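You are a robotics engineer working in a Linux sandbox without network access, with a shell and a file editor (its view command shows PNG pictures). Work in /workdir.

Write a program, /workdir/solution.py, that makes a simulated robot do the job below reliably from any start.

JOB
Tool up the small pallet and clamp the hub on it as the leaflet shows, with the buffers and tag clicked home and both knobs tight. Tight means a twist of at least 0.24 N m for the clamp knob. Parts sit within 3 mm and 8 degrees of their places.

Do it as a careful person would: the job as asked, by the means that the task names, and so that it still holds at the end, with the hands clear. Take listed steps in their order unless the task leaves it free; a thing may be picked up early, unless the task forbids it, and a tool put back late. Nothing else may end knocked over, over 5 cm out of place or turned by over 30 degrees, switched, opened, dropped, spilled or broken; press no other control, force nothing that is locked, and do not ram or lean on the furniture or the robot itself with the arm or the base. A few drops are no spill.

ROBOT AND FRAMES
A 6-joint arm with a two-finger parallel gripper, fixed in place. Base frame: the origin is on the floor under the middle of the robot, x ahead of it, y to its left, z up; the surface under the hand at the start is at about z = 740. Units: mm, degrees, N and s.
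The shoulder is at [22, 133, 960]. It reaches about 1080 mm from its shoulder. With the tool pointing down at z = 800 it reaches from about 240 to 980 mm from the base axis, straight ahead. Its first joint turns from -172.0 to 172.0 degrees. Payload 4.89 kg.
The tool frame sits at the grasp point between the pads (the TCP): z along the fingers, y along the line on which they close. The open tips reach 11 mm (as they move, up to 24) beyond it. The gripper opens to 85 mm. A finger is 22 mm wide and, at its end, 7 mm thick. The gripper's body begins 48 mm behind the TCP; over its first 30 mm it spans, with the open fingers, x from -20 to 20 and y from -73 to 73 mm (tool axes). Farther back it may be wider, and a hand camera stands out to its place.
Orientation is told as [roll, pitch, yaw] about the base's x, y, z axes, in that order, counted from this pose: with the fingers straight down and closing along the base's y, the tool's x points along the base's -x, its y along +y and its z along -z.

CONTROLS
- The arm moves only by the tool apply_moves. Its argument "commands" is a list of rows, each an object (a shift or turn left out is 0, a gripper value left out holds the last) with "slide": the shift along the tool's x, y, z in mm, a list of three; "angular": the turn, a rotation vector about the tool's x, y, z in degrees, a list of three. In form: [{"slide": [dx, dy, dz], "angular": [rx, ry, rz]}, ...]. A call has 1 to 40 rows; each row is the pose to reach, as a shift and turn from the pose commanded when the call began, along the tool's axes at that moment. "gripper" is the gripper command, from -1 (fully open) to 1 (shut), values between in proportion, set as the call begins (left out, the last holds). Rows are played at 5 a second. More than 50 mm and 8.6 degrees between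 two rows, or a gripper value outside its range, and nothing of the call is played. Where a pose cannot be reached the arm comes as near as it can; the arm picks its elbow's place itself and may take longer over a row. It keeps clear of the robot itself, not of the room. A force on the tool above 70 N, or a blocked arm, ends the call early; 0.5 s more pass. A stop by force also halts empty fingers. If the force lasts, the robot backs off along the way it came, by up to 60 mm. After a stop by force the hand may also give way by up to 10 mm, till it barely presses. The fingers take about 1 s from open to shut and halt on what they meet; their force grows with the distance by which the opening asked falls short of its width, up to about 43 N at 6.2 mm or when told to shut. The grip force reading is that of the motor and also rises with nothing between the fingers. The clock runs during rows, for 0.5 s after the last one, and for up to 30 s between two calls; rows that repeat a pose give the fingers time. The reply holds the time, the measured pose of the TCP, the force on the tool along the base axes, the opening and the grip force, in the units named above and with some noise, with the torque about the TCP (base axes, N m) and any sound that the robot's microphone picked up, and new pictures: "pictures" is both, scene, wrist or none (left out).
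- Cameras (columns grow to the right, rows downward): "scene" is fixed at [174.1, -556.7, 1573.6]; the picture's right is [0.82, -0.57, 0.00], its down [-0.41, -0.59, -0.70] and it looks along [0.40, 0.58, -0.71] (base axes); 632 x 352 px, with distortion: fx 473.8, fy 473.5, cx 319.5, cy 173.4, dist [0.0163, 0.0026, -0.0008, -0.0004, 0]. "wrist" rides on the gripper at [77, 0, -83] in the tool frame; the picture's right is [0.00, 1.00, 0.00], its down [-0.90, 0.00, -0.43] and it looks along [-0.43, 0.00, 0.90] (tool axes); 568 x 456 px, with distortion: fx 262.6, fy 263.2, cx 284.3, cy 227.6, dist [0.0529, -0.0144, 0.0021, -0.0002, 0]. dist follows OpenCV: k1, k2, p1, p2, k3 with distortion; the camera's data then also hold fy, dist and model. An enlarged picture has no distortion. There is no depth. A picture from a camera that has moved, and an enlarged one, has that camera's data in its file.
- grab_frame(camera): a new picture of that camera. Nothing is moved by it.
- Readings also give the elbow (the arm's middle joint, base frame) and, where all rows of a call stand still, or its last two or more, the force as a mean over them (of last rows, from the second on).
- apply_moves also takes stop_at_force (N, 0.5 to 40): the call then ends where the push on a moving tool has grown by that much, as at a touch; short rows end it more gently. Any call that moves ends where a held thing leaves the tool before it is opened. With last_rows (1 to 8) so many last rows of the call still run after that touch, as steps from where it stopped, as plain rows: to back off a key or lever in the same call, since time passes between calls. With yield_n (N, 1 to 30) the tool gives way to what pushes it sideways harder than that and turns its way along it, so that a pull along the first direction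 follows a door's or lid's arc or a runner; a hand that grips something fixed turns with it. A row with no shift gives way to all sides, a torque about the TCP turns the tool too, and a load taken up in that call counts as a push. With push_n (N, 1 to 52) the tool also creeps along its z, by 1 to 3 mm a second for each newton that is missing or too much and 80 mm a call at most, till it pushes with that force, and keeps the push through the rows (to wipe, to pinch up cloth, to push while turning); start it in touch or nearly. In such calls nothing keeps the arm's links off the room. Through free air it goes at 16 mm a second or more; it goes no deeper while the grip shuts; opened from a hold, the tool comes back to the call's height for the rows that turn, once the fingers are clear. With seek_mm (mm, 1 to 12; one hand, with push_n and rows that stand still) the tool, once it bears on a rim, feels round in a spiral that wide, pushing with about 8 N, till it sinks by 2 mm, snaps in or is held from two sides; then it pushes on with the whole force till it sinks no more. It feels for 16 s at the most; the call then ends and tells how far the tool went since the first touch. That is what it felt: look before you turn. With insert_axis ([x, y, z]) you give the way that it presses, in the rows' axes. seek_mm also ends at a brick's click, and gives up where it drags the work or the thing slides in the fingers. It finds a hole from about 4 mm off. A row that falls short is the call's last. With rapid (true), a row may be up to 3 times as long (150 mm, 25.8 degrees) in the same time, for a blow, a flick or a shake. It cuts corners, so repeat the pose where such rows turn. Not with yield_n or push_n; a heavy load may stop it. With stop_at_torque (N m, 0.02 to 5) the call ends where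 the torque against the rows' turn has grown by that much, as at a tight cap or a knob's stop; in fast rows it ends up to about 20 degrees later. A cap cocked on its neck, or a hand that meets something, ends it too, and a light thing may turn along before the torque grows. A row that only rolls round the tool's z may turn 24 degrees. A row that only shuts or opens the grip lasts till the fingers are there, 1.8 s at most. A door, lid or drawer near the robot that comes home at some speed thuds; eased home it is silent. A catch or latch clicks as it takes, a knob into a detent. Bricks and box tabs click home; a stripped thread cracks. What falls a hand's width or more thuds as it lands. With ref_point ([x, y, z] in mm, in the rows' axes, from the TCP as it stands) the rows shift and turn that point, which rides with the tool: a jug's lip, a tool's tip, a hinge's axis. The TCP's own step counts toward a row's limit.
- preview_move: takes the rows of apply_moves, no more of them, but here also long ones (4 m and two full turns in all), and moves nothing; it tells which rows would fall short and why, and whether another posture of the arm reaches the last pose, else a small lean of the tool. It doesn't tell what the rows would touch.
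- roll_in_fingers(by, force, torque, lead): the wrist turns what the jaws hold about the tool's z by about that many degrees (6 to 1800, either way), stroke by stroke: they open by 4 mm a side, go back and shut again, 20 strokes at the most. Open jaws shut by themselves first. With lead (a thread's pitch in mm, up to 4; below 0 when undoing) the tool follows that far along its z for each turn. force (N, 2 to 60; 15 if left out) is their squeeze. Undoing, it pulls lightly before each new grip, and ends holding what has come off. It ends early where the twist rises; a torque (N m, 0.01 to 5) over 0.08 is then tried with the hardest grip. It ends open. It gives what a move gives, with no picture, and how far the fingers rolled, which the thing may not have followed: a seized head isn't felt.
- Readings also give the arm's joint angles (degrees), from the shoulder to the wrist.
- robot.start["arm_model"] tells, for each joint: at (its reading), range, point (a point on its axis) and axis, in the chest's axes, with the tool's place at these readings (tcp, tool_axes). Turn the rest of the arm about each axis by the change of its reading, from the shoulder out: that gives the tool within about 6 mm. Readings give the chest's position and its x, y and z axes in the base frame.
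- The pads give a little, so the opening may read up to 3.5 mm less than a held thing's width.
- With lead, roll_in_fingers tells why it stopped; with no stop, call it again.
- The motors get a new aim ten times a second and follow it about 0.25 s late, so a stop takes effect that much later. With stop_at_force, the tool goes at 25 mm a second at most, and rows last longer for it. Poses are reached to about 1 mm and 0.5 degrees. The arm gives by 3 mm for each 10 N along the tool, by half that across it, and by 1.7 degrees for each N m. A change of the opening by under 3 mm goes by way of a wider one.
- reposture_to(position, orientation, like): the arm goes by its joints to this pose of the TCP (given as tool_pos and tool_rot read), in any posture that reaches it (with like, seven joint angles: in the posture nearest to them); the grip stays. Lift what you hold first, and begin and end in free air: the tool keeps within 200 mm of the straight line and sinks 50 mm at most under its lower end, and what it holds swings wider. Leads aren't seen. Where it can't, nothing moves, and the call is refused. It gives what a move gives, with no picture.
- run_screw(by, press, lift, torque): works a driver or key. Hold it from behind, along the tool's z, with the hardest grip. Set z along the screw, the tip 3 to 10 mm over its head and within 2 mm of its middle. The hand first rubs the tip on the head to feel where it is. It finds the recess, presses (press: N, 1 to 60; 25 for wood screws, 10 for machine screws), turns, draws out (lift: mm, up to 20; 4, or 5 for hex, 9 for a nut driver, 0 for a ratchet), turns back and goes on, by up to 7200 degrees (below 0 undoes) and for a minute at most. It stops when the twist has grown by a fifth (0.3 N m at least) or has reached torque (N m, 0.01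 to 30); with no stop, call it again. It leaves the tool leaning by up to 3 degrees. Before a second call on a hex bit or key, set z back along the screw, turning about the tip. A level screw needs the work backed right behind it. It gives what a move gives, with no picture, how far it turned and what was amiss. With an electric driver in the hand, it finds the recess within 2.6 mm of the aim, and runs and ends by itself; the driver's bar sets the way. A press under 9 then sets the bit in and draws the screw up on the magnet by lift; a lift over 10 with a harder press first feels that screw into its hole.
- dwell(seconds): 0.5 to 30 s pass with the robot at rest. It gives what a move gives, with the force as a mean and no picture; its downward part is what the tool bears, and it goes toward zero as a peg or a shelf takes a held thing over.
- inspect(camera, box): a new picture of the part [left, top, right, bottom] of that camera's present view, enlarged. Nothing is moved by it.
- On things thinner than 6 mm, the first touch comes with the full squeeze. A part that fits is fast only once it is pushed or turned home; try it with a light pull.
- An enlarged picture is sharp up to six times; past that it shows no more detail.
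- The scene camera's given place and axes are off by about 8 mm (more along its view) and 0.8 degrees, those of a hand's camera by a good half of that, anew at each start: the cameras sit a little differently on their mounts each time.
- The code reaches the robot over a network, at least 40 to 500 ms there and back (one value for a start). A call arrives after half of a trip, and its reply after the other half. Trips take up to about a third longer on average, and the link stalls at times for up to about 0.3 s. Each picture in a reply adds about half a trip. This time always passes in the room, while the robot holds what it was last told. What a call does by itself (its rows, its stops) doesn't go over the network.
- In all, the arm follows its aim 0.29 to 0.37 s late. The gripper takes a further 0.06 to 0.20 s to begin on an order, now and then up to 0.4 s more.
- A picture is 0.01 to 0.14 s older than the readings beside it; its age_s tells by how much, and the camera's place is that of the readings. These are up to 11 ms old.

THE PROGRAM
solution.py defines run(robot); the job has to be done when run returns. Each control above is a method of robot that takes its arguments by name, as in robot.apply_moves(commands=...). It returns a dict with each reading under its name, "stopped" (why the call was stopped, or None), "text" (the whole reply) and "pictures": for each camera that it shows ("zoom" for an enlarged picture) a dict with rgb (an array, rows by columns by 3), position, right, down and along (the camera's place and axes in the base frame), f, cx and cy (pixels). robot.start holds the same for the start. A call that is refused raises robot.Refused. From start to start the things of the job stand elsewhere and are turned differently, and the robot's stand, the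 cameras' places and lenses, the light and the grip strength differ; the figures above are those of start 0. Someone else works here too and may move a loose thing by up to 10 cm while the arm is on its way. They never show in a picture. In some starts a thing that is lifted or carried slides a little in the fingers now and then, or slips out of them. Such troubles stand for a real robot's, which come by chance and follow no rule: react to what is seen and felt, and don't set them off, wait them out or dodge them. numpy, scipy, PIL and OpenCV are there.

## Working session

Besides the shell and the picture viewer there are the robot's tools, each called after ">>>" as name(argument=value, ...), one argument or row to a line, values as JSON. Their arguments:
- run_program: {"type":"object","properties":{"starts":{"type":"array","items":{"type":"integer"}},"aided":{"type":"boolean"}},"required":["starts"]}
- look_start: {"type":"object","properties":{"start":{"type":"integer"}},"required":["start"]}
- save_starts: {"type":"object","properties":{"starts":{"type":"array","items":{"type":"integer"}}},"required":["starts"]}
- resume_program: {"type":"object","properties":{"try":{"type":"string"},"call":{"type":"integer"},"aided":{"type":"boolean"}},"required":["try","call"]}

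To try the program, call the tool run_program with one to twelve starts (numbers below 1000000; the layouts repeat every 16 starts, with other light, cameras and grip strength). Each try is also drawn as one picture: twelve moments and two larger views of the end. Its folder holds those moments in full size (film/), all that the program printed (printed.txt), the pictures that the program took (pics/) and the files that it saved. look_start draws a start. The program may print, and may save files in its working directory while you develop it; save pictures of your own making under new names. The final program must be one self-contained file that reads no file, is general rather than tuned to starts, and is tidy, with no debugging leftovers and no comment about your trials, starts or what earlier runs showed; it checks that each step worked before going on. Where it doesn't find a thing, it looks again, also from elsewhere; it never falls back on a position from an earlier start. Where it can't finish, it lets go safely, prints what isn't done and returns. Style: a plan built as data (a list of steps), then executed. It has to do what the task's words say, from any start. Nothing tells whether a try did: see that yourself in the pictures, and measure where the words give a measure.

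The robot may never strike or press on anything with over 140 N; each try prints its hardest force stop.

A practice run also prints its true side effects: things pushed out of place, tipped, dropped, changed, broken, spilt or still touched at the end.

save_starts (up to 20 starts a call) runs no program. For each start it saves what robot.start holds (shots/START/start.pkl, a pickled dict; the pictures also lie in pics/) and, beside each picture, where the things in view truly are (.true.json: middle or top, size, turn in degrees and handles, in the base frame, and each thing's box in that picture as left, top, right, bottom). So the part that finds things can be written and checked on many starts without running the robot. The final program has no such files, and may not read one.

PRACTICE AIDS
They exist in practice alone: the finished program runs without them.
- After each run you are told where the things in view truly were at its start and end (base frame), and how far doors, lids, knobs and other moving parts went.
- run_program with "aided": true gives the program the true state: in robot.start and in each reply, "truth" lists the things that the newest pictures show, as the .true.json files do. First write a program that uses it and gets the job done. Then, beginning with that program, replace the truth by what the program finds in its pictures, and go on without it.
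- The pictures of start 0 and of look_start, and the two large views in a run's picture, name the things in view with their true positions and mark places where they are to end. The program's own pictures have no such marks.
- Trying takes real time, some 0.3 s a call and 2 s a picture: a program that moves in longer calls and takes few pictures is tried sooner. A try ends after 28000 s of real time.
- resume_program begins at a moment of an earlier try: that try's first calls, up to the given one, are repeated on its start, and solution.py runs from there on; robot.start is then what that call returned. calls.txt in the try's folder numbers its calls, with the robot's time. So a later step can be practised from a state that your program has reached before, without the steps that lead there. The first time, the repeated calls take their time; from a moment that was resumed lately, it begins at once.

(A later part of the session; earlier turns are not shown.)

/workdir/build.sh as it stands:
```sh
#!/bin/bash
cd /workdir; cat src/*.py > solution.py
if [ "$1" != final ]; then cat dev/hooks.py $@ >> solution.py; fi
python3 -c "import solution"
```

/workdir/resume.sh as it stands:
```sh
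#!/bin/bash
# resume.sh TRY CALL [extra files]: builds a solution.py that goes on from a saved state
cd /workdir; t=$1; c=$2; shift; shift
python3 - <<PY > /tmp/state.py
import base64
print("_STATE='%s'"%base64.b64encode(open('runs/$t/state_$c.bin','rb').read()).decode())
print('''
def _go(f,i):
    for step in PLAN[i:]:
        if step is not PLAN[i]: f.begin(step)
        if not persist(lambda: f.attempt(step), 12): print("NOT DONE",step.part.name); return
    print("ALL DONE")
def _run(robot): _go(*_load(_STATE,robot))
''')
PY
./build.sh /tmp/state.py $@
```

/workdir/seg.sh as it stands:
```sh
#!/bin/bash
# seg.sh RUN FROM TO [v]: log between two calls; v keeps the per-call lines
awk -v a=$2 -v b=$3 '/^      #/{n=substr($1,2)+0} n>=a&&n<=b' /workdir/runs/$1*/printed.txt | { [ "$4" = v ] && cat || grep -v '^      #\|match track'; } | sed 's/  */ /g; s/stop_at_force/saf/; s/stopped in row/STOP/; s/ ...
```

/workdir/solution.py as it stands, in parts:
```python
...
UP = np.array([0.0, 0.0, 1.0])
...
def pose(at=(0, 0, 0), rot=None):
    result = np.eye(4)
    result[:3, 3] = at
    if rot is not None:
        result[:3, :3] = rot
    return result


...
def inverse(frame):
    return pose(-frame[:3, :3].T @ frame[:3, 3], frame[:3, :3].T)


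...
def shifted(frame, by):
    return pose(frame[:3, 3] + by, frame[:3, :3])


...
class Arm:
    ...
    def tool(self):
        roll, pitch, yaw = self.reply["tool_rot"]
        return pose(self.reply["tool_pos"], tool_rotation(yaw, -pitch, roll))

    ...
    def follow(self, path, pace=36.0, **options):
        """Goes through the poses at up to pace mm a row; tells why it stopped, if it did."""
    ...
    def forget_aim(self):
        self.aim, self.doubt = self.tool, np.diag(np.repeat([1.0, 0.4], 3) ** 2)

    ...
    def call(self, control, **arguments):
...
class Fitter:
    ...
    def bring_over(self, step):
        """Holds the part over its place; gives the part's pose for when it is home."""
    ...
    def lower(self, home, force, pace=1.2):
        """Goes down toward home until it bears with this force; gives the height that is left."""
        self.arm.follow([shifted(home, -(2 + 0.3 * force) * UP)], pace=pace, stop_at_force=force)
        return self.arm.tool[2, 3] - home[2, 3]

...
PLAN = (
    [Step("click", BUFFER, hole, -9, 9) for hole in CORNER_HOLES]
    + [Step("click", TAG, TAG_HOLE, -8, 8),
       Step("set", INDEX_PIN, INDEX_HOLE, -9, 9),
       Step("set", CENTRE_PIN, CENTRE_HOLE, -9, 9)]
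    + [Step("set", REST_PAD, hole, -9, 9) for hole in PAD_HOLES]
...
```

```bash
cd /workdir && W=900 ./seg.sh 017_start5 0 330 | grep -n 'stock\|Setback\|==' ; echo ------; W=600 ./seg.sh 017_start11 235 360; echo -----; ./seg.sh 017_start9 105 135 v
```

```text
5: stock strap clamp 1.12 [448. 532. 747.]; strap clamp 1.09 [501. 166. 745.]; clamp knob 1.07 [ 799. -132. 754.]; clamp knob 1.04 [820. 546. 754.]; rest pad 1.02 [555. 279. 754.]; data tag 1.01 [766. 130. 752.]; rest pad 1.00 [480. 332. 753.]; rest pad 0.98 [651. 474. 753.]; index pin 0.98 [490. 297. 759.]; corner buffer 0.93 [834. 243. 754.]; corner buffer 0.92 [517. -32. 754.]; corner buffer 0.90 [ 721. -162. 755.]; corner buffer 0.90 [560. 346. 754.]; centre pin 0.88 [803. 486. 764.]; heel post 0.84 [507. 80. 762.]; heel post 0.84 [930. 62. 762.]
6:== corner buffer (-106, -68) call 52 t92.7 cpu52
19:== corner buffer (106, -68) call 76 t168.5 cpu54
32:== corner buffer (106, 68) call 99 t211.9 cpu56
45:== corner buffer (-106, 68) call 122 t254.2 cpu58
58:== data tag (-56, -66) call 145 t294.3 cpu60
71:== index pin (0, -35) call 169 t338.9 cpu62
84:== centre pin (0, 0) call 192 t381.1 cpu64
97:== rest pad (0, 36) call 215 t421.2 cpu66
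110:== rest pad (-31.18, -18) call 238 t462.2 cpu69
123:== rest pad (31.18, -18) call 261 t504.1 cpu71
136:== heel post (-96, 0) call 284 t548.4 cpu73
149:== heel post (96, 0) call 307 t590.6 cpu75
162:== flanged hub (0, 0) call 330 t637.0 cpu79
------
 match locate likeness 0.92 [532.5 584. 741. ] lean0.0 yaw0.0
 grasp [40. 0.] r 751
 match pick likeness 1.08 [532.4 584.1 741.1] lean0.0 yaw0.0
 inhand 0 [ 0.19 0.3 35.7 ] ax[0.2 0.2] yaw-139.9 exp [ 0.11 -0.06 35.63] ax[-0.1 0.2] yaw-139.9
 pallet [658.4 350.6 740.7] lean0.0 yaw-90.1
 pallet [658.4 350.4 741.1] lean0.0 yaw-90.1
 inhand 0 [-0.04 0.3 35.99] ax[0.4 0.2] yaw-139.9 exp [ 0.19 0.3 35.7 ] ax[0.2 0.2] yaw-139.9
 lower left -1.35 xy [0.73 0.46] []
 pallet [658.8 350.5 741.2] lean0.0 yaw-90.2
 match examine likeness 1.02 [623.5 350.8 748.2] lean0.0 yaw-90.2
 examine [0. 0. 0.] 0.57
== centre pin (0, 0) call 256 t460.6 cpu87
 grasp [30. 0.] r 581
 match locate likeness 0.78 [501.4 378.1 741.2] lean0.0 yaw0.0
 grasp [30. 0.] r 581
 match pick likeness 0.98 [501.5 378.1 741.1] lean0.0 yaw0.0
 inhand 0 [ 0.41 0.32 46.28] ax[-0. 0.1] yaw-150.3 exp [-0.03 0.05 46.29] ax[ 0.1 -0.1] yaw-150.3
Setback: a move ended early (STOP 10: the held thing left the tool; the commanded pose is now the measured one).
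== centre pin (0, 0) call 267 t477.5 cpu88
 stock strap clamp 1.08 [487. 449. 747.]; heel post 0.93 [711. 163. 763.]; centre pin 0.62 [840. 282. 764.]
 match locate likeness 0.31 [834.9 282.8 741. ] lean0.0 yaw-0.0
 stock heel post 0.87 [711. 162. 762.]; centre pin 0.76 [958. 297. 750.] LEAN90
Setback: the centre pin was not where it had been seen.
== centre pin (0, 0) call 290 t537.7 cpu221
 grasp [-87.05 -62. ] r 946
 match locate likeness 0.24 [946.6 328.4 750.7] lean90.0 yaw-173.8
 stock heel post 1.03 [711. 162. 763.]; centre pin 0.61 [1152. 541. 764.] LEAN180
Setback: the centre pin was not where it had been seen.
== centre pin (0, 0) call 303 t585.6 cpu256
Setback: the place cannot be seen.
== centre pin (0, 0) call 305 t617.6 cpu256
 stock strap clamp 1.12 [570. -77. 746.]; clamp knob 1.11 [789. -96. 753.]; clamp knob 1.11 [643. 524. 754.]; strap clamp 1.09 [487. 449. 747.]; rest pad 1.05 [532. 729. 754.]; rest pad 1.03 [721. 521. 754.]; flanged hub 1.01 [780. 688. 757.]; rest pad 1.01 [657. 746. 754.]; heel post 0.93 [434. 183. 763.]; heel post 0.91 [711. 163. 763.]; centre pin 0.76 [370. 194. 750.] LEAN90
Setback: no centre pin was in sight.
== centre pin (0, 0) call 345 t660.7 cpu336
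 grasp [136.85 23. ] r 365
 match locate likeness 0.87 [353.4 209.2 750.4] lean90.0 yaw-133.8
 grasp [136.85 23. ] r 365
 match pick likeness 0.91 [353.3 209.3 750. ] lean90.0 yaw-133.8
 inhand 0 [-21.17 0.31 28.11] ax[52.8 -0.1] yaw89.8 exp [-22.72 0. 29.02] ax[52.7 -0. ] yaw89.9
 set_down [-21.17 0.31 28.11] ax[52.8 -0.1] yaw89.8
 inhand 0 [-21.75 0.36 28.61] ax[52.8 -0.2] yaw89.7 exp [-21.17 0.31 28.11] ax[52.8 -0.1] yaw89.8
-----
 #105 pic48
 match pick likeness 1.04 [487.2 257.3 740.4] lean0.0 yaw0.0
 #106 t200.4 apply 11 {'saf': 8} [488.1, 257.6, 776.2] [0.0, -0.1, 20.2] F [0.9, -0.7, -0.1] Mz 0.02 o 34.5 
 #107 t201.8 apply 1 {'gripper': 1.0} [488.1, 257.6, 776.2] [0.0, -0.1, 19.7] F [0.4, -0.4, -0.1] Mz 0.04 o 22.0 
 #108 pic49
 inhand 0 [ 0.79 -0.59 35.78] ax[-0.4 -0. ] yaw-160.3 exp [ 1.03 0. 35.77] ax[-0.1 -0. ] yaw-160.3
 #109 t203.7 apply 5 {'saf': 15} [488.2, 257.3, 791.4] [0.0, -0.1, 19.7] F [0.4, 0.5, -0.1] Mz 0.03 o 22.0 
 #110 t207.9 apply 17 {} [844.3, 438.6, 882.7] [0.3, -0.5, 18.0] F [0.4, -0.1, -0.2] Mz 0.03 o 22.0 
 #111 pic50
 match track_pallet 0.81 [0. 0. 0.]
 match track_pallet 0.81 [0. 0. 0.]
 pallet [669.5 354. 740.2] lean0.0 yaw-1.7
 #112 t210.3 apply 7 {} [778.7, 419.3, 822.7] [-0.2, -0.5, 18.0] F [0.2, -0.2, -1.3] Mz -0.03 o 22.0 
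 #113 pic51
 match track_pallet 0.76 [0. 0. 0.]
 match track_pallet 0.81 [0. 0. 0.]
 match track_pallet 0.76 [0. 0. 0.]
 pallet [669.4 354. 740.3] lean0.0 yaw-1.8
 #114 pic52
 inhand 0 [ 0.77 -0.59 35.8 ] ax[-0.5 -0. ] yaw-160.3 exp [ 0.79 -0.59 35.78] ax[-0.4 -0. ] yaw-160.3
 #115 t212.8 apply 6 {'saf': 6} [778.2, 420.0, 799.3] [-0.2, -0.4, 18.0] F [-0.2, -0.2, -0.3] Mz 0.03 o 22.0 
 #116 t213.7 apply 1 {'saf': 10} [778.0, 420.1, 795.3] [-0.2, -0.4, 18.0] F [0.8, 0.8, 0.2] Mz 0.0 o 22.0 
 #117 t217.1 apply 14 {'saf': 6} [778.0, 419.5, 782.4] [-0.2, -0.4, 18.0] F [0.6, -0.5, -1.1] Mz 0.02 o 22.0 STOP 14
 lower left -0.64 xy [ 0.2 -0.04] ['snap']
 #118 t218.4 apply 1 {'gripper': 0.29} [777.9, 419.4, 783.5] [-0.2, -0.4, 18.0] F [-0.5, 0.5, 0.4] Mz 0.02 o 29.6 
 #119 t220.8 apply 8 {} [777.7, 419.3, 827.6] [-0.2, -0.4, 18.0] F [-0.6, -0.4, 0.1] Mz -0.02 o 29.6 
 #120 t222.5 apply 5 {} [757.0, 414.0, 865.8] [-0.2, -0.5, 18.0] F [0.0, 0.1, 0.6] Mz -0.01 o 29.6 
 #121 t224.7 apply 1 {'gripper': -1.0} [756.9, 413.9, 865.8] [-0.2, -0.4, 18.0] F [-0.3, 0.6, 0.1] Mz -0.04 o 84.9 
 #122 pic53
 match track_pallet 0.74 [0. 0. 0.]
 match track_pallet 0.74 [0. 0. 0.]
 pallet [669.2 354.2 740. ] lean0.0 yaw-1.8
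 match examine likeness 0.91 [776.8 418.8 747.4] lean0.0 yaw-1.8
 examine [0. 0. 0.] 0.7
== corner buffer (-106, 68) call 122 t224.7 cpu58
 grasp [290. 0.] r 728
 #123 t226.0 apply 1 {'gripper': -1.0} [756.9, 413.9, 865.8] [-0.2, -0.4, 18.0] F [-0.8, 0.9, -0.2] Mz -0.02 o 84.9 
 #124 t230.6 apply 19 {} [809.5, -87.0, 857.8] [0.1, 0.5, -69.9] F [0.0, -0.5, -0.6] Mz 0.01 o 84.9 
Setback: a move ended early (the pose was not reached).
== corner buffer (-106, 68) call 124 t230.6 cpu58
 grasp [290. 0.] r 728
 #125 t231.6 apply 1 {'gripper': -1.0} [809.4, -86.8, 858.2] [0.1, 0.5, -69.8] F [0.2, -0.4, 0.1] Mz 0.02 o 84.9 
 #126 t233.0 apply 3 {} [806.8, -88.6, 865.2] [0.1, -0.1, -69.8] F [-0.2, 0.2, 0.0] Mz 0.0 o 84.9 
 #127 pic54
 match locate likeness 1.02 [786.9 -31.2 741.2] lean0.0 yaw-0.0
 grasp [290. 0.] r 728
 #128 t235.0 apply 1 {'gripper': 0.2} [806.9, -88.3, 864.9] [0.1, -0.1, -69.8] F [-0.7, -0.6, 0.1] Mz 0.04 o 34.1 
 #129 t237.2 apply 7 {} [786.8, -31.1, 826.9] [0.1, -0.1, -69.8] F [0.3, -0.7, 0.3] Mz 0.0 o 34.1 
 #130 pic55
 match pick likeness 1.02 [786.9 -31.1 740.7] lean0.0 yaw0.0
 #131 t241.3 apply 11 {'saf': 8} [786.6, -31.8, 776.8] [0.1, 0.0, -69.8] F [-0.1, -0.6, 0.4] Mz 0.0 o 33.6 
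 #132 t242.6 apply 1 {'gripper': 1.0} [786.6, -31.8, 776.8] [0.1, 0.0, -69.8] F [1.6, -0.4, 0.9] Mz 0.01 o 21.4 
 #133 pic56
 inhand 0 [ 1.75 -0.59 36.16] ax[-0.4 0.1] yaw110.2 exp [ 0.54 -0.03 36.08] ax[-0. 0.1] yaw110.2
 #134 t244.3 apply 4 {'saf': 15} [787.0, -31.7, 792.2] [0.1, 0.0, -69.8] F [0.5, -0.7, 0.8] Mz -0.03 o 21.4 
 #135 t249.9 apply 24 {} [627.3, 378.8, 872.6] [0.1, -0.3, 78.5] F [0.0, 0.4, -0.6] Mz -0.02 o 21.4 
```

```bash
cd /workdir && for r in $(ls runs); do if grep -q '== strap' runs/$r/printed.txt 2>/dev/null; then echo "## $r"; awk '/^== /{on=($2=="strap")} on&&/lower left/{printf "%s%s%s%s%s | ", $3, " ", $5, $6, $7} on&&/^== /{printf "\n  %s %s %s %s: ", $4,$5,$6,$7}' runs/$r/printed.txt | sed 's/\[\]//g'| cut -c1-330; echo; fi; done
```

```text
## 012_start0

  (-71, 0) call 490: -1.33 [0.87-0.16] | 
  (71, 0) call 513: 21.7 [-0.03-0.47] | -0.3 [0.670.63] | 

## 015_start1

  (-71, 0) call 368: -0.75 [-0.1-0.13] | 
  (71, 0) call 391: -0.46 [-0.270.05] | 

## 015_start2

  (-71, 0) call 390: -0.42 [0.930.14] | 
  (71, 0) call 413: -0.9 [-0.120.22] | 

## 016_start10

  (-71, 0) call 392: 20.94 [0.36-0.27] | -1.26 [-0.240.33] | 
  (71, 0) call 419: 10.07 [0.36-0.06] | 9.27 [-0.240.54] | 9.77 [-0.04-0.16] | 20.97 [0.16-0.46] | 19.47 [-0.340.35] | 
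  (71, 0) call 451: 10.17 [-0.140.12] | -1.03 [0.16-0.78] | 

## 016_start12

  (-71, 0) call 368: 10.0 [0.560.21] | -1.0 [-0.030.31] | 
  (71, 0) call 395: 22.13 [-0.17-0.46] | 0.03 [0.430.24] | 

## 016_start3

  (-71, 0) call 535: -1.16 [0.36-0.75] | 
  (71, 0) call 558: 
  (71, 0) call 575: 20.47 [0.380.53] | 20.47 [0.23-0.52] | 20.57 [-0.47-0.52] | 9.57 [0.420.68] | 20.67 [-0.170.18] | 
  (71, 0) call 607: 20.67 [-0.040.17] | 20.47 [0.61-0.48] | 20.67 [0.310.22] | -1.53 [-0.190.02] | 

## 016_start7

  (-71, 0) call 453: 9.99 [-0.210.19] | 10.29 [-1.490.04] | 20.99 [0.830.81] | -1.21 [0.260.03] | 
  (71, 0) call 486: 9.83 [-0.310.26] | 20.93 [-0.180.3] | 19.43 [-0.260.08] | -1.17 [-0.140.41] | 

## 017_start11

  (-71, 0) call 766: 10.89 [-0.3-0.33] | 3.29 [0.41-0.33] | 3.09 [0.710.47] | 3.69 [-0.1-0.33] | 3.39 [-0.690.58] | 3.19 [0.60.16] | 3.39 [0.69-0.22] | 3.19 [-0.89-0.31] | 3.09 [0.120.77] | 3.19 [0.121.27] | 3.19 [1.-1.53] | 
  (-71, 0) call 816: 23.98 [0.2-0.12] | 12.98 [-0.5-1.22] | 12.58 [-0.-0.92] | 12.68 [0.1-0.52] | 12.88 [-0.20.18] | 12.98 [0.291.07] | 12.68 [0.69-0.41] | 12.78 [0.41-0.11] | 13.08 [0.311.47] | 12.78 [0.40.88] | 12.68 [0.-1.12] | 
  (-71, 0) call 856: 
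  (-71, 0) call 862: 10.25 [0.460.12] | -0.95 [0.160.52] | 
  (71, 0) call 888: 
  (71, 0) call 899: 11.99 [0.240.34] | 11.99 [0.44-0.26] | 1.99 [-0.360.24] | 

## 017_start4

  (-71, 0) call 467: 10.06 [0.270.65] | 9.96 [-0.29-0.56] | 9.76 [0.35-0.09] | 9.96 [-0.07-0.14] | 10.06 [-0.920.29] | -1.14 [0.670.1] | 
  (71, 0) call 505: 10.38 [0.59-0.47] | -0.82 [-0.25-0.16] | 

## 017_start5

  (-71, 0) call 441: 9.73 [0.150.06] | 9.83 [0.150.76] | 9.83 [-0.750.06] | 9.73 [0.66-0.94] | 9.63 [-0.550.16] | 10.03 [1.241.05] | 9.83 [0.15-1.03] | 9.73 [-0.43-0.33] | 9.93 [-0.140.85] | 9.73 [0.451.56] | 10.03 [0.26-0.74] | 
  (-71, 0) call 491: 9.93 [0.090.39] | 9.93 [-0.021.19] | 9.83 [0.590.59] | 9.73 [-0.21-0.41] | 10.13 [-0.310.39] | 9.83 [0.470.68] | 10.03 [0.08-1. | 9.93 [-0.7-0.3] | 9.93 [-0.410.78] | 9.83 [0.281.79] | 9.63 [0.49-2.21] | 
  (-71, 0) call 531: 
  (-71, 0) call 537: 9.95 [-0.040.29] | 10.05 [0.561.29] | 10.05 [-0.040.1] | 10.05 [-0.14-0.51] | 10.05 [-0.140.19] | 9.85 [0.650.99] | 10.15 [0.45-0.69] | 10.15 [-0.13-0.8] | 10.15 [-0.130.88] | 10.15 [0.350.89] | -0.95 [0.37-1.81] | 
  (71, 0) call 590: 10.41 [0.290.09] | 10.21 [-0.110.99] | 10.21 [-0.11-0.01] | 10.31 [0.09-0.81] | 10.31 [-0.610.09] | 10.21 [0.880.88] | 10.11 [0.08-1.2 | 10.21 [-0.6-1.1] | 10.21 [-0.40.78] | 14.11 [0.091.69] | 10.31 [0.09-0.51] | 
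  (71, 0) call 640: -0.67 [0.150.55] | 

## 017_start8

  (-71, 0) call 367: 10.57 [-0.58-0.36] | 10.67 [0.44-0.86] | 10.37 [-0.18-0.18] | 10.77 [-0.390.54] | 10.47 [0.32-0.05] | 10.57 [-0.15-1.07] | 10.67 [-0.480.71] | 10.47 [-0.0.84] | 10.67 [0.63-0.93] | 10.77 [0.26-1.46] | -0.53 [0.491.44] | 
  (71, 0) call 420: 21.43 [0.560.33] | 10.23 [-0.760.43] | 10.43 [0.34-0.05] | 10.33 [-0.440.23] | 10.43 [-0.660.31] | 10.63 [1.0.54] | 10.43 [1.25-1.24] | 10.53 [-0.73-0.29] | 10.53 [-0.880.69] | 11.43 [0.391.83] | 10.53 [-0.01-2.47] | 
  (71, 0) call 470: 10.63 [-0.170.3] | 10.73 [-0.490.7] | 10.83 [0.53-0.18] | 10.63 [-0.350.2] | 10.63 [-1.070.08] | 10.73 [0.50.01] | 10.63 [0.84-0.17] | 10.73 [-0.94-0.31] | 10.53 [0.12-0.33] | 10.73 [0.881.] | 10.63 [0.77-1.4 | 
  (71, 0) call 510: 
  (71, 0) call 516: 20.56 [-0.11-0.13] | 20.16 [-0.33-0.23] | -0.64 [-0.11-0.02] | 

## 017_start9

  (-71, 0) call 398: 10.3 [0.55-0. | 10.3 [-0.45-0.07] | 10.3 [0.270.9] | 10.2 [0.75-0.43] | 10.5 [0.22-1.2 | 10.4 [-0.910.82] | 10.5 [0.870.76] | 10.2 [0.41-0.42] | 10.5 [-1.37-0.16] | 10.5 [-0.850.86] | 10.5 [1.750.13] | 
  (-71, 0) call 449: 10.65 [-0.170.27] | 10.75 [0.23-0.01] | 10.75 [1.450.87] | 10.65 [0.83-0.35] | 10.75 [-0.19-0.63] | 10.65 [0.070.38] | 10.75 [0.740.63] | 10.85 [0.5-1.34] | 10.65 [-1.08-0.3] | 10.65 [-0.470.42] | 10.65 [1.53-0.48] | 
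  (-71, 0) call 489: 
  (-71, 0) call 496: -0.73 [0.240.55] | 
  (71, 0) call 520: 
  (71, 0) call 537: 10.75 [0.84-0.15] | -0.15 [-0.060.42] | 
```

```bash
cd /workdir && ./seg.sh 017_start8 425 475 v
```

```text
 #425 t701.7 apply 7 {} [609.1, -18.7, 818.5] [0.1, 0.1, 0.8] F [0.3, 0.0, -0.9] Mz -0.01 o 35.6 
 #426 pic132
 match pick likeness 1.08 [608.7 -18.3 741. ] lean0.0 yaw1.0
 #427 t706.1 apply 12 {'saf': 8} [608.9, -17.6, 767.3] [0.1, 0.2, 0.8] F [-0.4, 0.7, 0.5] Mz -0.03 o 35.6 
 #428 t707.4 apply 1 {'gripper': 1.0} [608.9, -17.7, 767.4] [0.1, 0.1, 0.8] F [0.0, -0.5, -0.4] Mz -0.01 o 24.1 
 #429 pic133
 inhand 0 [ 0.48 0.56 26.54] ax[-0. 0.1] yaw179.9 exp [ 0.18 -0.01 26.35] ax[0.1 0.1] yaw-180.0
 #430 t709.1 apply 4 {'saf': 15} [608.6, -17.6, 782.1] [0.1, 0.2, 0.8] F [-0.2, 0.6, -1.2] Mz 0.01 o 24.1 
 #431 t713.6 apply 19 {} [659.7, 289.2, 931.1] [0.2, -0.2, 90.9] F [-0.6, 0.2, -0.5] Mz -0.04 o 24.1 
 #432 pic134
 match track_pallet 0.77 [0. 0. 0.]
 match track_pallet 0.77 [0. 0. 0.]
 pallet [662.6 148.5 740.8] lean0.0 yaw91.4
 #433 t716.3 apply 8 {} [661.3, 220.3, 862.8] [0.2, -0.1, 91.3] F [0.2, 0.3, -1.2] Mz -0.03 o 24.1 
 #434 pic135
 match track_pallet 0.75 [0. 0. 0.]
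 match track_pallet 0.78 [0. 0. 0.]
 match track_pallet 0.76 [0. 0. 0.]
 pallet [662.4 148.6 740.6] lean0.0 yaw91.4
 #435 pic136
 inhand 0 [ 0.44 0.63 26.54] ax[0.1 0.1] yaw179.8 exp [ 0.48 0.56 26.54] ax[-0. 0.1] yaw179.9
 #436 t718.7 apply 6 {'saf': 6} [660.5, 219.8, 838.9] [0.1, -0.1, 91.3] F [0.1, -0.6, -0.7] Mz -0.01 o 24.1 
 #437 t719.6 apply 1 {'saf': 10} [661.6, 220.3, 835.6] [0.2, -0.1, 91.3] F [-0.1, 1.0, -1.4] Mz 0.02 o 24.1 
 #438 t721.5 apply 24 {'saf': 6} [661.8, 220.3, 832.6] [0.2, 0.0, 91.3] F [-0.4, -0.2, 0.1] Mz 0.0 o 24.1 STOP 6
 lower left 21.43 xy [0.56 0.33] []
 #439 t722.4 apply 1 {'saf': 15} [661.8, 220.0, 835.2] [0.2, -0.1, 91.3] F [0.2, 0.7, -1.4] Mz -0.01 o 24.1 
 #440 t723.3 apply 1 {'saf': 10} [661.7, 218.4, 835.8] [0.2, -0.1, 91.3] F [0.2, 0.7, -1.5] Mz 0.0 o 24.1 
 #441 t727.1 apply 24 {'saf': 6} [660.5, 219.5, 821.4] [0.2, 0.0, 91.3] F [-0.2, 1.0, 1.3] Mz -0.01 o 24.1 STOP 16
 lower left 10.23 xy [-0.76 0.43] []
 #442 t728.0 apply 1 {'saf': 15} [659.7, 218.9, 824.5] [0.2, -0.1, 91.3] F [0.1, -0.8, -1.0] Mz 0.01 o 24.1 
 #443 t729.0 apply 1 {'saf': 10} [660.7, 218.9, 824.8] [0.2, -0.1, 91.3] F [-0.1, 0.0, -1.2] Mz -0.01 o 24.1 
 #444 t730.8 apply 15 {'saf': 6} [660.7, 219.0, 821.6] [0.2, 0.0, 91.3] F [-0.1, -0.4, 0.7] Mz -0.04 o 24.1 STOP 6
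 lower left 10.43 xy [ 0.34 -0.05] []
 #445 t731.7 apply 1 {'saf': 15} [660.7, 219.8, 823.5] [0.3, -0.1, 91.2] F [-2.2, -0.4, -1.1] Mz -0.02 o 24.1 
 #446 t732.6 apply 1 {'saf': 10} [660.7, 219.9, 825.2] [0.3, 0.0, 91.2] F [-4.3, -1.1, -0.9] Mz -0.03 o 24.1 
 #447 t734.7 apply 15 {'saf': 6} [660.8, 220.2, 821.5] [0.4, 0.0, 91.2] F [-0.6, 0.5, -0.7] Mz 0.01 o 24.1 STOP 7
 lower left 10.33 xy [-0.44 0.23] []
 #448 t735.6 apply 1 {'saf': 15} [660.6, 219.9, 823.1] [0.2, -0.3, 91.6] F [-3.7, -0.3, -2.7] Mz -0.07 o 24.1 
 #449 t736.5 apply 1 {'saf': 10} [661.4, 219.1, 824.2] [0.1, -0.2, 91.6] F [-7.4, 1.3, -3.2] Mz -0.08 o 24.1 
 #450 t738.4 apply 15 {'saf': 6} [661.5, 219.4, 821.6] [0.3, -0.1, 91.5] F [-5.4, 0.2, 0.0] Mz -0.05 o 24.1 STOP 6
 lower left 10.43 xy [-0.66 0.31] []
 #451 t739.3 apply 1 {'saf': 15} [661.8, 219.5, 822.8] [0.4, -0.1, 91.5] F [-6.7, -0.5, -3.1] Mz -0.05 o 24.1 
 #452 t740.2 apply 1 {'saf': 10} [661.5, 218.7, 824.4] [-0.1, -0.1, 91.5] F [-3.0, 4.5, -3.5] Mz -0.02 o 24.1 
 #453 t742.2 apply 15 {'saf': 6} [661.3, 218.6, 821.8] [-0.2, -0.2, 91.6] F [-1.6, 2.2, 0.2] Mz 0.03 o 24.1 STOP 7
 lower left 10.63 xy [1. 0.54] []
 #454 t743.1 apply 1 {'saf': 15} [661.0, 218.6, 823.0] [-0.4, -0.3, 91.6] F [0.5, 6.7, -2.5] Mz 0.01 o 24.1 
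 #455 t744.0 apply 1 {'saf': 10} [661.2, 218.6, 826.1] [0.1, 0.1, 91.1] F [0.4, 1.0, -1.8] Mz 0.04 o 24.1 
 #456 t746.3 apply 16 {'saf': 6} [661.5, 218.8, 821.6] [0.1, 0.1, 91.1] F [-0.1, 0.4, 0.2] Mz 0.01 o 24.1 STOP 9
 lower left 10.43 xy [ 1.25 -1.24] []
 #457 t747.2 apply 1 {'saf': 15} [661.6, 218.7, 823.8] [0.2, 0.0, 91.1] F [-0.2, 2.2, -2.4] Mz -0.04 o 24.1 
 #458 t748.1 apply 1 {'saf': 10} [661.6, 219.0, 824.5] [0.4, 0.0, 91.6] F [-3.0, -0.8, -2.4] Mz -0.03 o 24.1 
 #459 t750.1 apply 15 {'saf': 6} [661.5, 219.8, 821.7] [0.2, 0.0, 91.6] F [-0.5, -0.5, -0.7] Mz 0.01 o 24.1 STOP 7
 lower left 10.53 xy [-0.73 -0.29] []
 #460 t751.0 apply 1 {'saf': 15} [661.4, 220.0, 824.5] [0.2, 0.0, 91.6] F [-0.9, 0.7, -0.8] Mz 0.02 o 24.1 
 #461 t751.9 apply 1 {'saf': 10} [661.7, 218.7, 824.9] [0.3, -0.1, 91.6] F [-2.7, 0.7, -1.7] Mz -0.05 o 24.1 
 #462 t753.8 apply 15 {'saf': 6} [661.4, 218.8, 821.7] [0.2, 0.0, 91.6] F [-0.1, 0.6, -0.3] Mz -0.01 o 24.1 STOP 7
 lower left 10.53 xy [-0.88 0.69] []
 #463 t754.8 apply 1 {'saf': 15} [661.5, 218.9, 824.0] [0.1, 0.0, 91.5] F [-4.2, 1.6, -0.6] Mz -0.03 o 24.1 
 #464 t755.8 apply 1 {'saf': 10} [661.3, 218.5, 824.7] [0.1, -0.3, 91.1] F [0.6, 5.8, -2.4] Mz -0.04 o 24.1 
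 #465 t757.3 apply 15 {'saf': 6} [661.7, 218.7, 822.6] [0.2, -0.5, 91.1] F [-0.9, 2.4, -3.6] Mz -0.02 o 24.1 STOP 5
 lower left 11.43 xy [0.39 1.83] []
 #466 t758.2 apply 1 {'saf': 15} [661.3, 218.7, 825.2] [0.0, -0.4, 91.2] F [-0.5, 5.9, -3.3] Mz 0.0 o 24.1 
 #467 t759.1 apply 1 {'saf': 10} [661.4, 219.0, 826.7] [-0.2, 0.3, 91.1] F [-3.3, 0.2, -1.7] Mz -0.01 o 24.1 
 #468 t761.4 apply 16 {'saf': 6} [661.2, 218.8, 821.7] [-0.4, 0.3, 91.2] F [-0.2, -0.4, 0.0] Mz 0.01 o 24.1 STOP 8
 lower left 10.53 xy [-0.01 -2.47] []
 #469 t762.3 apply 1 {'saf': 15} [661.4, 219.5, 823.6] [-0.2, 0.3, 91.2] F [-2.8, -1.1, -2.1] Mz -0.02 o 24.1 
 #470 t765.2 apply 11 {'saf': 15} [661.7, 219.3, 869.6] [-0.4, 0.3, 91.2] F [0.3, 0.2, -1.8] Mz 0.05 o 24.1 
Setback: the strap clamp did not go into its place.
== strap clamp (71, 0) call 470 t765.2 cpu82
 #471 t767.6 apply 8 {} [659.9, 289.5, 931.1] [0.1, 0.1, 91.6] F [0.7, 0.6, -0.6] Mz 0.0 o 24.1 
 #472 pic137
 match track_pallet 0.76 [0. 0. 0.]
 match track_pallet 0.77 [0. 0. 0.]
 pallet [662.9 148.2 740.5] lean0.0 yaw91.2
 #473 t770.1 apply 8 {} [662.5, 218.3, 862.6] [0.1, 0.1, 91.6] F [-0.2, 0.2, -1.6] Mz -0.01 o 24.1 
 #474 pic138
 match track_pallet 0.74 [0. 0. 0.]
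 match track_pallet 0.77 [0. 0. 0.]
 match track_pallet 0.75 [0. 0. 0.]
 pallet [662.8 148.3 740.5] lean0.0 yaw91.2
 #475 pic139
 inhand 0 [ 0.4 0.63 26.56] ax[0.2 0.1] yaw179.8 exp [ 0.48 0.56 26.54] ax[-0. 0.1] yaw179.9
```

```bash
cd /workdir && ls runs/017_start8/state_4* && cat > /tmp/x_wig.py <<'EOF'
def _go(f,i):
    step=PLAN[i]; arm=f.arm; rng=np.random.default_rng(0)
    seated=f.bring_over(step); home=seated@inverse(f.bench.held.frame)
    def spiral(r0,r1,n,yaw,sink=0):
        k=np.arange(1,n+1); r=np.linspace(r0,r1,n); a=k*2*np.pi/7
        return [{"slide":[r[j]*np.cos(a[j]),r[j]*np.sin(a[j]),sink*(j+1)/n],"angular":[0,0,yaw*np.sin(k[j]*2*np.pi/12)]} for j in range(n)]+[{"slide":[0,0,sink]}]
    for k in range(14):
        arm.follow([shifted(home,26*UP)],pace=5,stop_at_force=15)
        off=np.r_[rng.normal(0,0.4,2),0]
        left=f.lower(shifted(home,off),5)
        out=[round(left,1)]
        for t in range(4):
            if left<2.5: break
            if k%2==0: arm.call('apply_moves',commands=spiral(0.3,1.2+0.3*t,23,0.8),push_n=3)
            else:
                arm.call('apply_moves',commands=spiral(0.3,1.2+0.3*t,23,0.8,2.0),stop_at_force=12)
            arm.forget_aim()
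            left=arm.tool[2,3]-home[2,3]; out.append(('w',round(left,1)))
            if left>2.5:
                left=f.lower(pose(np.r_[arm.tool[:2,3],home[2,3]],arm.aim[:3,:3]),5); out.append(round(left,1))
        print('RES','push' if k%2==0 else 'helix',off.round(1),out)
        arm.follow([shifted(arm.aim,(26-left)*UP)],pace=5,stop_at_force=15)
        if k%4==3:
            seated=f.bring_over(step); home=seated@inverse(f.bench.held.frame)
EOF
./resume.sh 017_start8 430 /tmp/x_wig.py && python3 -c "import ast;ast.parse(open('solution.py').read())"
```

```text
runs/017_start8/state_420.bin
runs/017_start8/state_430.bin
runs/017_start8/state_470.bin
```

>>> resume_program(
  try="017_start8",
  call=430,
)

```text
start 8: the program ran to its end; ended at 980 s after 100 calls; force stops 0; side effects: pt strap2 is still touched; picture: runs/018_start8/film.png
truly, at the start (base frame, mm): small pallet middle [661.0, 147.0, 773.0], turned 91.0 degrees; rest pad middle [571.0, 456.0, 752.0], turned 110.0 degrees; rest pad middle [802.0, 274.0, 752.0], turned -154.0 degrees; rest pad middle [741.0, 358.0, 752.0], turned 48.0 degrees; centre pin middle [749.0, 548.0, 763.0], turned -104.0 degrees; index pin middle [543.0, 297.0, 758.0], turned 87.0 degrees; heel post middle [842.0, -95.0, 762.0], turned -43.0 degrees; strap clamp middle [484.0, 242.0, 746.0], turned -6.0 degrees; heel post middle [490.0, -41.0, 762.0], turned 138.0 degrees; strap clamp middle [608.0, -19.0, 746.0], turned 1.0 degrees; flanged hub middle [789.0, 433.0, 756.0], turned -90.0 degrees; corner buffer middle [658.0, -275.0, 753.0], turned 111.0 degrees; corner buffer middle [529.0, 58.0, 753.0], turned -179.0 degrees; corner buffer middle [503.0, -85.0, 753.0], turned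 -4.0 degrees; corner buffer middle [728.0, -316.0, 753.0], turned 43.0 degrees; data tag middle [785.0, 38.0, 750.0], turned 43.0 degrees
truly, at the end (base frame, mm): small pallet middle [662.0, 148.0, 773.0], turned 91.0 degrees; rest pad middle [625.0, 147.0, 758.0], turned 29.0 degrees; centre pin middle [662.0, 147.0, 769.0], turned -133.0 degrees; index pin middle [697.0, 148.0, 764.0], turned 68.0 degrees; heel post middle [660.0, 244.0, 768.0], turned 48.0 degrees; strap clamp middle [664.0, 77.0, 789.0], turned -89.0 degrees; strap clamp middle [662.0, 220.0, 816.0], turned 91.0 degrees; flanged hub middle [662.0, 148.0, 787.0], turned -89.0 degrees; corner buffer middle [592.0, 252.0, 760.0], turned -88.0 degrees; corner buffer middle [728.0, 255.0, 760.0], turned -108.0 degrees; corner buffer middle [732.0, 43.0, 760.0], turned 17.0 degrees; corner buffer middle [596.0, 41.0, 760.0], turned -16.0 degrees; clamp knob middle [533.0, 505.0, 753.0], turned -18.0 degrees; clamp knob middle [761.0, -41.0, 753.0], turned -63.0 degrees; pin board middle [650.0, 440.0, 749.0], turned -90.0 degrees; pallet leaflet middle [938.0, 147.0, 873.0], turned -89.0 degrees
                                                                                                                                                                                                                                                                                                                                                                                                                                                                                                                                                                                                                                                                                                                                                                                                                                                                                                                                                                                                                                                                                                                                                                                                                                                         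                                                                                                                                                                                                                                                                                                                                                                                                                                                                                                                                                                                                                                                                                                                                                                                                                                                                                                                                                                                                                                                                                                                                                                                                                                                                                                          calls 530 pics 12 cpu 3 real 422
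```

```bash
cd /workdir && grep 'RES\|pallet \[\|inhand\|CRASH' -A0 runs/018_start8/printed.txt | grep -v '^--' | sed 's/np.float64//g' | cut -c1-200; ./seg.sh 018_start8 436 470 v | grep -v RES
```

```text
    pallet [662.6 148.7 740.9] lean0.0 yaw91.4
    pallet [662.2 148.6 740.4] lean0.0 yaw91.4
    inhand 0 [ 0.42  0.63 26.57] ax[0.2 0.1] yaw179.8 exp [ 0.48  0.56 26.54] ax[-0.   0.1] yaw179.9
RES push [ 0.1 -0.1  0. ] [(10.8), ('w', (-0.4))]
RES helix [0.3 0.  0. ] [(11.4), ('w', (9.5)), (-0.0)]
RES push [-0.2  0.1  0. ] [(11.7), ('w', (10.7)), (10.7), ('w', (10.8)), (10.7), ('w', (10.0)), (-0.4)]
RES helix [0.5 0.4 0. ] [(10.7), ('w', (8.9)), (1.5)]
    pallet [662.7 148.6 740.5] lean0.0 yaw91.3
    pallet [662.6 148.7 740.4] lean0.0 yaw91.4
    inhand 0 [ 0.45  0.63 26.49] ax[0.1 0.1] yaw179.8 exp [ 0.48  0.56 26.54] ax[-0.   0.1] yaw179.9
RES push [-0.3 -0.5  0. ] [(-0.5)]
RES helix [-0.2  0.   0. ] [(21.1), ('w', (18.0)), (10.5), ('w', (8.0)), (-0.4)]
RES push [-0.9 -0.1  0. ] [(10.7), ('w', (9.3)), (-0.5)]
RES helix [-0.5 -0.3  0. ] [(10.7), ('w', (8.4)), (-0.3)]
    pallet [662.7 148.7 740.8] lean0.0 yaw91.3
    pallet [662.7 148.6 740.6] lean0.0 yaw91.4
    inhand 0 [ 0.4   0.63 26.57] ax[0.2 0.1] yaw179.8 exp [ 0.48  0.56 26.54] ax[-0.   0.1] yaw179.9
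RES push [-0.2 -0.1  0. ] [(10.3), ('w', (-0.8))]
RES helix [0.2 0.4 0. ] [(10.6), ('w', (8.0)), (-0.6)]
RES push [-0.1  0.5  0. ] [(21.3), ('w', (21.3)), (21.3), ('w', (16.9)), (10.5), ('w', (10.4)), (10.4), ('w', (9.0)), (-0.6)]
RES helix [-0.3  0.1  0. ] [(21.1), ('w', (19.1)), (10.2), ('w', (8.6)), (-0.7)]
    pallet [663.  148.6 740.9] lean0.0 yaw91.2
    pallet [663.  148.6 740.8] lean0.0 yaw91.3
    inhand 0 [ 0.42  0.64 26.57] ax[0.1 0.1] yaw179.8 exp [ 0.48  0.56 26.54] ax[-0.   0.1] yaw179.9
RES push [0.4 0.  0. ] [(20.1), ('w', (4.0)), (-0.7)]
RES helix [-0.3 -0.4  0. ] [(10.4), ('w', (9.4)), (-0.9)]
 #436 t718.9 apply 7 {'saf': 15} [661.2, 220.0, 836.9] [0.2, 0.1, 91.4] F [0.1, 0.1, -0.8] Mz -0.01 o 24.0 
 #437 t723.0 apply 25 {'saf': 5} [660.5, 219.4, 821.7] [0.3, 0.1, 91.4] F [-0.4, 0.1, -0.6] Mz 0.0 o 24.0 STOP 17
 lower left 10.77 xy [-0.66 -0.57] []
 #438 t728.5 apply 24 {'push_n': 3} [660.5, 219.8, 810.5] [0.3, 0.0, 91.4] F [-0.8, 0.8, 2.4] Mz 0.01 o 24.0 
 #439 t730.6 apply 7 {'saf': 15} [660.8, 219.9, 835.6] [0.3, 0.0, 91.4] F [-0.3, -0.4, -1.7] Mz -0.01 o 24.0 
 #440 t731.5 apply 1 {'saf': 15} [660.6, 219.9, 835.9] [-0.1, -0.2, 90.9] F [0.1, 0.2, -1.4] Mz 0.01 o 24.0 
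 #441 t735.0 apply 25 {'saf': 5} [660.9, 219.9, 822.3] [0.2, -0.2, 90.9] F [-0.3, 1.0, -2.3] Mz -0.04 o 24.0 STOP 15
 lower left 11.37 xy [-0.47 -0.17] []
 #442 t740.5 apply 24 {'saf': 12} [660.3, 220.1, 820.4] [0.0, 0.0, 91.2] F [-1.2, -1.0, -1.5] Mz 0.0 o 24.0 
 #443 t743.1 apply 11 {'saf': 5} [660.6, 220.1, 810.9] [-0.1, 0.0, 91.2] F [-0.5, 0.1, -1.6] Mz -0.03 o 24.0 STOP 10
 lower left -0.03 xy [0.3 0. ] []
 #444 t745.2 apply 7 {'saf': 15} [660.9, 220.3, 836.4] [-0.1, 0.0, 91.2] F [0.2, -0.1, -1.5] Mz 0.0 o 24.0 
 #445 t746.1 apply 1 {'saf': 15} [660.9, 220.3, 836.9] [-0.1, 0.0, 91.2] F [0.3, 0.2, -1.6] Mz 0.0 o 24.0 
 #446 t749.5 apply 25 {'saf': 5} [660.7, 220.1, 822.6] [0.2, 0.0, 91.1] F [-1.2, -0.3, -1.8] Mz -0.03 o 24.0 STOP 14
 lower left 11.67 xy [-0.2 -0.07] []
 #447 t755.0 apply 24 {'push_n': 3} [660.8, 219.4, 821.6] [0.5, 0.0, 91.4] F [-2.1, -1.4, 0.2] Mz -0.02 o 24.0 
 #448 t756.4 apply 12 {'saf': 5} [660.7, 219.4, 821.6] [0.3, -0.1, 91.4] F [-1.7, -0.5, 0.8] Mz -0.03 o 24.0 STOP 4
 lower left 10.67 xy [-0.1 0. ] []
 #449 t761.9 apply 24 {'push_n': 3} [660.8, 219.3, 821.7] [0.3, -0.2, 91.4] F [-2.9, -1.2, 0.2] Mz 0.01 o 24.0 
 #450 t763.1 apply 12 {'saf': 5} [660.8, 219.4, 821.6] [0.3, -0.2, 91.4] F [-3.2, -2.0, 0.6] Mz -0.02 o 24.0 STOP 3
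 lower left 10.67 xy [0. 0.1] []
 #451 t768.6 apply 24 {'push_n': 3} [661.0, 219.9, 820.9] [0.3, -0.4, 91.3] F [-3.0, 0.4, -0.3] Mz 0.0 o 24.0 
 #452 t771.8 apply 12 {'saf': 5} [660.8, 219.8, 810.5] [0.4, -0.1, 91.3] F [-2.7, -1.1, 1.0] Mz -0.03 o 24.0 STOP 12
 lower left -0.43 xy [-0.2 -0.1] []
 #453 t773.9 apply 7 {'saf': 15} [662.5, 219.9, 836.3] [0.3, -0.2, 91.3] F [0.0, -0.1, -2.0] Mz 0.01 o 24.0 
 #454 t774.8 apply 1 {'saf': 15} [661.1, 220.1, 836.4] [-0.4, 0.0, 91.3] F [0.0, -0.3, -1.8] Mz -0.04 o 24.0 
 #455 t778.7 apply 25 {'saf': 5} [660.8, 220.4, 821.6] [-0.4, 0.0, 91.3] F [0.0, 0.3, -0.2] Mz 0.02 o 24.0 STOP 17
 lower left 10.67 xy [-0.84 -0.01] []
 #456 t784.2 apply 24 {'saf': 12} [660.7, 220.7, 819.8] [-0.2, -0.2, 91.1] F [-1.5, -1.3, -1.7] Mz 0.02 o 24.0 
 #457 t786.6 apply 11 {'saf': 5} [660.7, 219.9, 812.4] [-0.3, -0.3, 91.1] F [-1.4, 0.2, -2.2] Mz -0.01 o 24.0 STOP 9
 lower left 1.47 xy [ 0. -0.8] []
 #458 t788.5 apply 6 {'saf': 15} [661.0, 220.2, 837.3] [-0.3, -0.2, 91.2] F [-0.4, -0.4, -1.5] Mz 0.01 o 24.0 
 #459 t790.9 apply 8 {} [659.7, 289.7, 931.1] [0.1, 0.0, 91.1] F [-0.2, 0.7, -1.5] Mz 0.02 o 24.0 
 #460 pic4
 match track_pallet 0.78 [0. 0. 0.]
 match track_pallet 0.77 [0. 0. 0.]
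 pallet [662.7 148.6 740.5] lean0.0 yaw91.3
 #461 t793.4 apply 8 {} [662.5, 220.2, 861.8] [-0.1, 0.4, 91.6] F [0.9, 0.0, -1.8] Mz 0.01 o 24.0 
 #462 pic5
 match track_pallet 0.75 [0. 0. 0.]
 match track_pallet 0.78 [0. 0. 0.]
 match track_pallet 0.75 [0. 0. 0.]
 pallet [662.6 148.7 740.4] lean0.0 yaw91.4
 #463 pic6
 inhand 0 [ 0.45 0.63 26.49] ax[0.1 0.1] yaw179.8 exp [ 0.48 0.56 26.54] ax[-0. 0.1] yaw179.9
 #464 t795.8 apply 6 {'saf': 15} [662.4, 220.5, 836.2] [-0.1, 0.4, 91.6] F [0.4, 0.3, -1.5] Mz -0.02 o 24.0 
 #465 t801.2 apply 25 {'saf': 5} [660.9, 219.1, 810.5] [0.0, 0.3, 91.1] F [-0.1, 0.0, 0.3] Mz 0.02 o 24.0 STOP 24
 lower left -0.46 xy [-0.3 -0.52] []
 #466 t803.3 apply 7 {'saf': 15} [661.0, 219.1, 837.1] [0.0, 0.4, 91.1] F [-1.7, -0.3, -1.1] Mz -0.01 o 24.0 
 #467 t804.2 apply 1 {'saf': 15} [661.2, 220.6, 837.7] [0.3, -0.1, 91.6] F [-0.4, 0.0, -0.5] Mz 0.0 o 24.0 
 #468 t806.3 apply 25 {'saf': 5} [661.1, 220.6, 832.1] [0.3, -0.1, 91.6] F [0.7, -0.1, -1.3] Mz 0.0 o 24.0 STOP 8
 lower left 21.14 xy [-0.13 0.46] []
 #469 t811.8 apply 24 {'saf': 12} [661.2, 220.7, 829.0] [0.6, -0.2, 91.6] F [-0.6, -0.2, -1.0] Mz -0.01 o 24.0 
 #470 t814.5 apply 18 {'saf': 5} [661.2, 220.1, 821.5] [0.5, -0.2, 91.6] F [-0.3, 0.4, -0.1] Mz -0.03 o 24.0 STOP 10
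 lower left 10.54 xy [ 0. -0.6] []
```

```bash
cd /workdir && cat dev/twist.py; python3 dev/twist.py 3 017_start4 017_start9 017_start5 017_start8 017_start11 016_start3 016_start7 2>&1 | cut -c1-420
```

```text
import re,sys,glob
for r in sys.argv[2:]:
    seq=[];n=0
    for l in open(glob.glob(f'/workdir/runs/{r}/printed.txt')[0]):
        m=re.search(r'apply \d {} .*Mz (\S+) o (\S+)',l)
        if m and 32<float(m[2])<35.5: seq.append((float(m[1]),float(m[2])))
        elif l.startswith('      #') and seq:
            if len(seq)>3 and n<int(sys.argv[1]):
                print(r,len(seq),'M',' '.join('%2.0f'%(100*a) for a,b in seq)); print(' '*len(r),'   o',' '.join('%2.0f'%(10*(b-32)) for a,b in seq)); n+=1
            seq=[]
017_start4 40 M 29 29 19 21 23 19 13 12  4 -11 20 29 24 23 30 23 24 20 16  6 16 36 24 37 13 21 21  6 10  7 14 31 40 33 22 23 16 24 15 10
              o  8 11 17 17 20 20 20 13 13 14  8  9  9 17 18 18 18 18 16 12  9  9 13 15 15 18 18 18 17 17 12  9 13 19 19 19 19 19 16 16
017_start4 40 M 40 37 34 25 26 22 18 19  9 15 41 38 34 27 18 24 22 13  8  8 29 50 40 36 32 27 19 17 15  3 28 34 38 32 31 28 23 19 13 14
              o 11 11 14 18 18 18 18 15 11 11  8 10 15 15 22 22 22 17 17 12  7 10 10 16 20 20 20 20 15 12  9  9 11 19 19 20 20 20 15 15
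017_start4 40 M 45 36 36 32 28 15 16 16 10 25 43 39 32 31 24 23 23 16  8 20 31 34 30 12 25 19 10 15 18  5 38 45 31 33 30 28 18 19 13 10
              o 13 16 16 21 21 21 16 16 11  5  5 12 16 19 19 19 19 14 12 12  7 14 14 14 19 19 19 17 17 14  8 13 15 15 21 21 21 16 16 14
017_start9 40 M 49 44 33 34 30 25 24 13  6 26 39 42 39 35 33 16 19 16 13  4 29 48 45 43 30 31 25 18 15  9 25 36 47 36 33 32 28 21 19 11
              o 14 14 16 24 24 24 24 18 12 10 10 13 16 16 21 21 21 17 17 12  7 12 12 16 20 20 20 20 16 12  8  8 12 16 16 20 20 20 15 15
017_start9 40 M 38 41 33 28 26 11 11 -3 10 25 49 44 39 32 24 23 21 12  3 27 45 43 34 35 29 21 19 12 -5 21 40 41 38 34 30 16 19 21  3 13
              o 12 16 16 20 20 20 17 17 12  6 14 14 16 21 21 21 15 15 11  6 11 11 15 20 20 20 20 16 12  9  9 11 15 15 18 18 18 16 16 14
017_start9 40 M 36 43 36 22 33 29 18 11 14 10 29 36 29 31 33 30 20 17 13  4 27 39 46 40 31 25 20 16 14  3 15 18 46 41 33 30 22 21 18  4
              o  8 14 15 15 21 21 21 16 16 12  7 13 14 14 19 19 19 12 12 12  9 11 11 15 22 22 22 22 17 15 15  8 12 16 16 18 18 18 16 12
017_start5 4 M 50 65 71 65
              o 10 12 12 13
017_start5 11 M 30 39 32 29 33 32 40 45 42 48 62
              o  7  7  7  7  7  7  7 12 12 12 12
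017_start8 27 M 42 46 41 36 30 29 22 23 20 12 23 39 33 37 44 39 37 26 27 20  9 30 41 50 42 42 36
              o 11  7 15 15 22 22 22 22 17 12 12  7 14 17 17 19 19 19 16 16  8  8  8 10 16 16 19
017_start8 30 M 44 44 28 35 28 41 19 22 31 23 20 18 19 40 35 48 33 40 41 36 15 21  8  2 30 48 43 44 42 39
              o  9  9 12 12 18 18 21 21 21 21 16 16 10  9 12 12 15 15 20 20 20 17 17 13  9  9 12 17 17 19
017_start11 5 M 43 49 56 51 42
               o  9 10 10 17 17
017_start11 6 M 38 42 50 41 55 44
               o  6  6  6  6 11 11
016_start3 6 M 41 44 55 37 46 59
              o  5 11 11 11 11 11
016_start3 6 M 39 41 40 34 45 43
              o  5  5  5  5  5 14
016_start7 39 M 43 57 29 30 24 23 14 19 10  4 -8 34 40 32 42 33 38 14 20 14  4  8 24 37 48 43 35 38 35 29 23 23 15 32 49 50 47 37 41
              o  8 13 13 14 14 20 20 20 16 16 14 10 10 10 17 17 22 22 22 17 17 13  9  9 11 18 18 21 21 21 15 15 10  7  7 10 16 16 19
016_start7 19 M 42 40 38 41 32 40 29 43 30 33 24 24 17 12 34 42 59 52 46
              o  9 13 13 13 13 13 16 16 22 22 22 16 16 12  9  9 11 11 18
```

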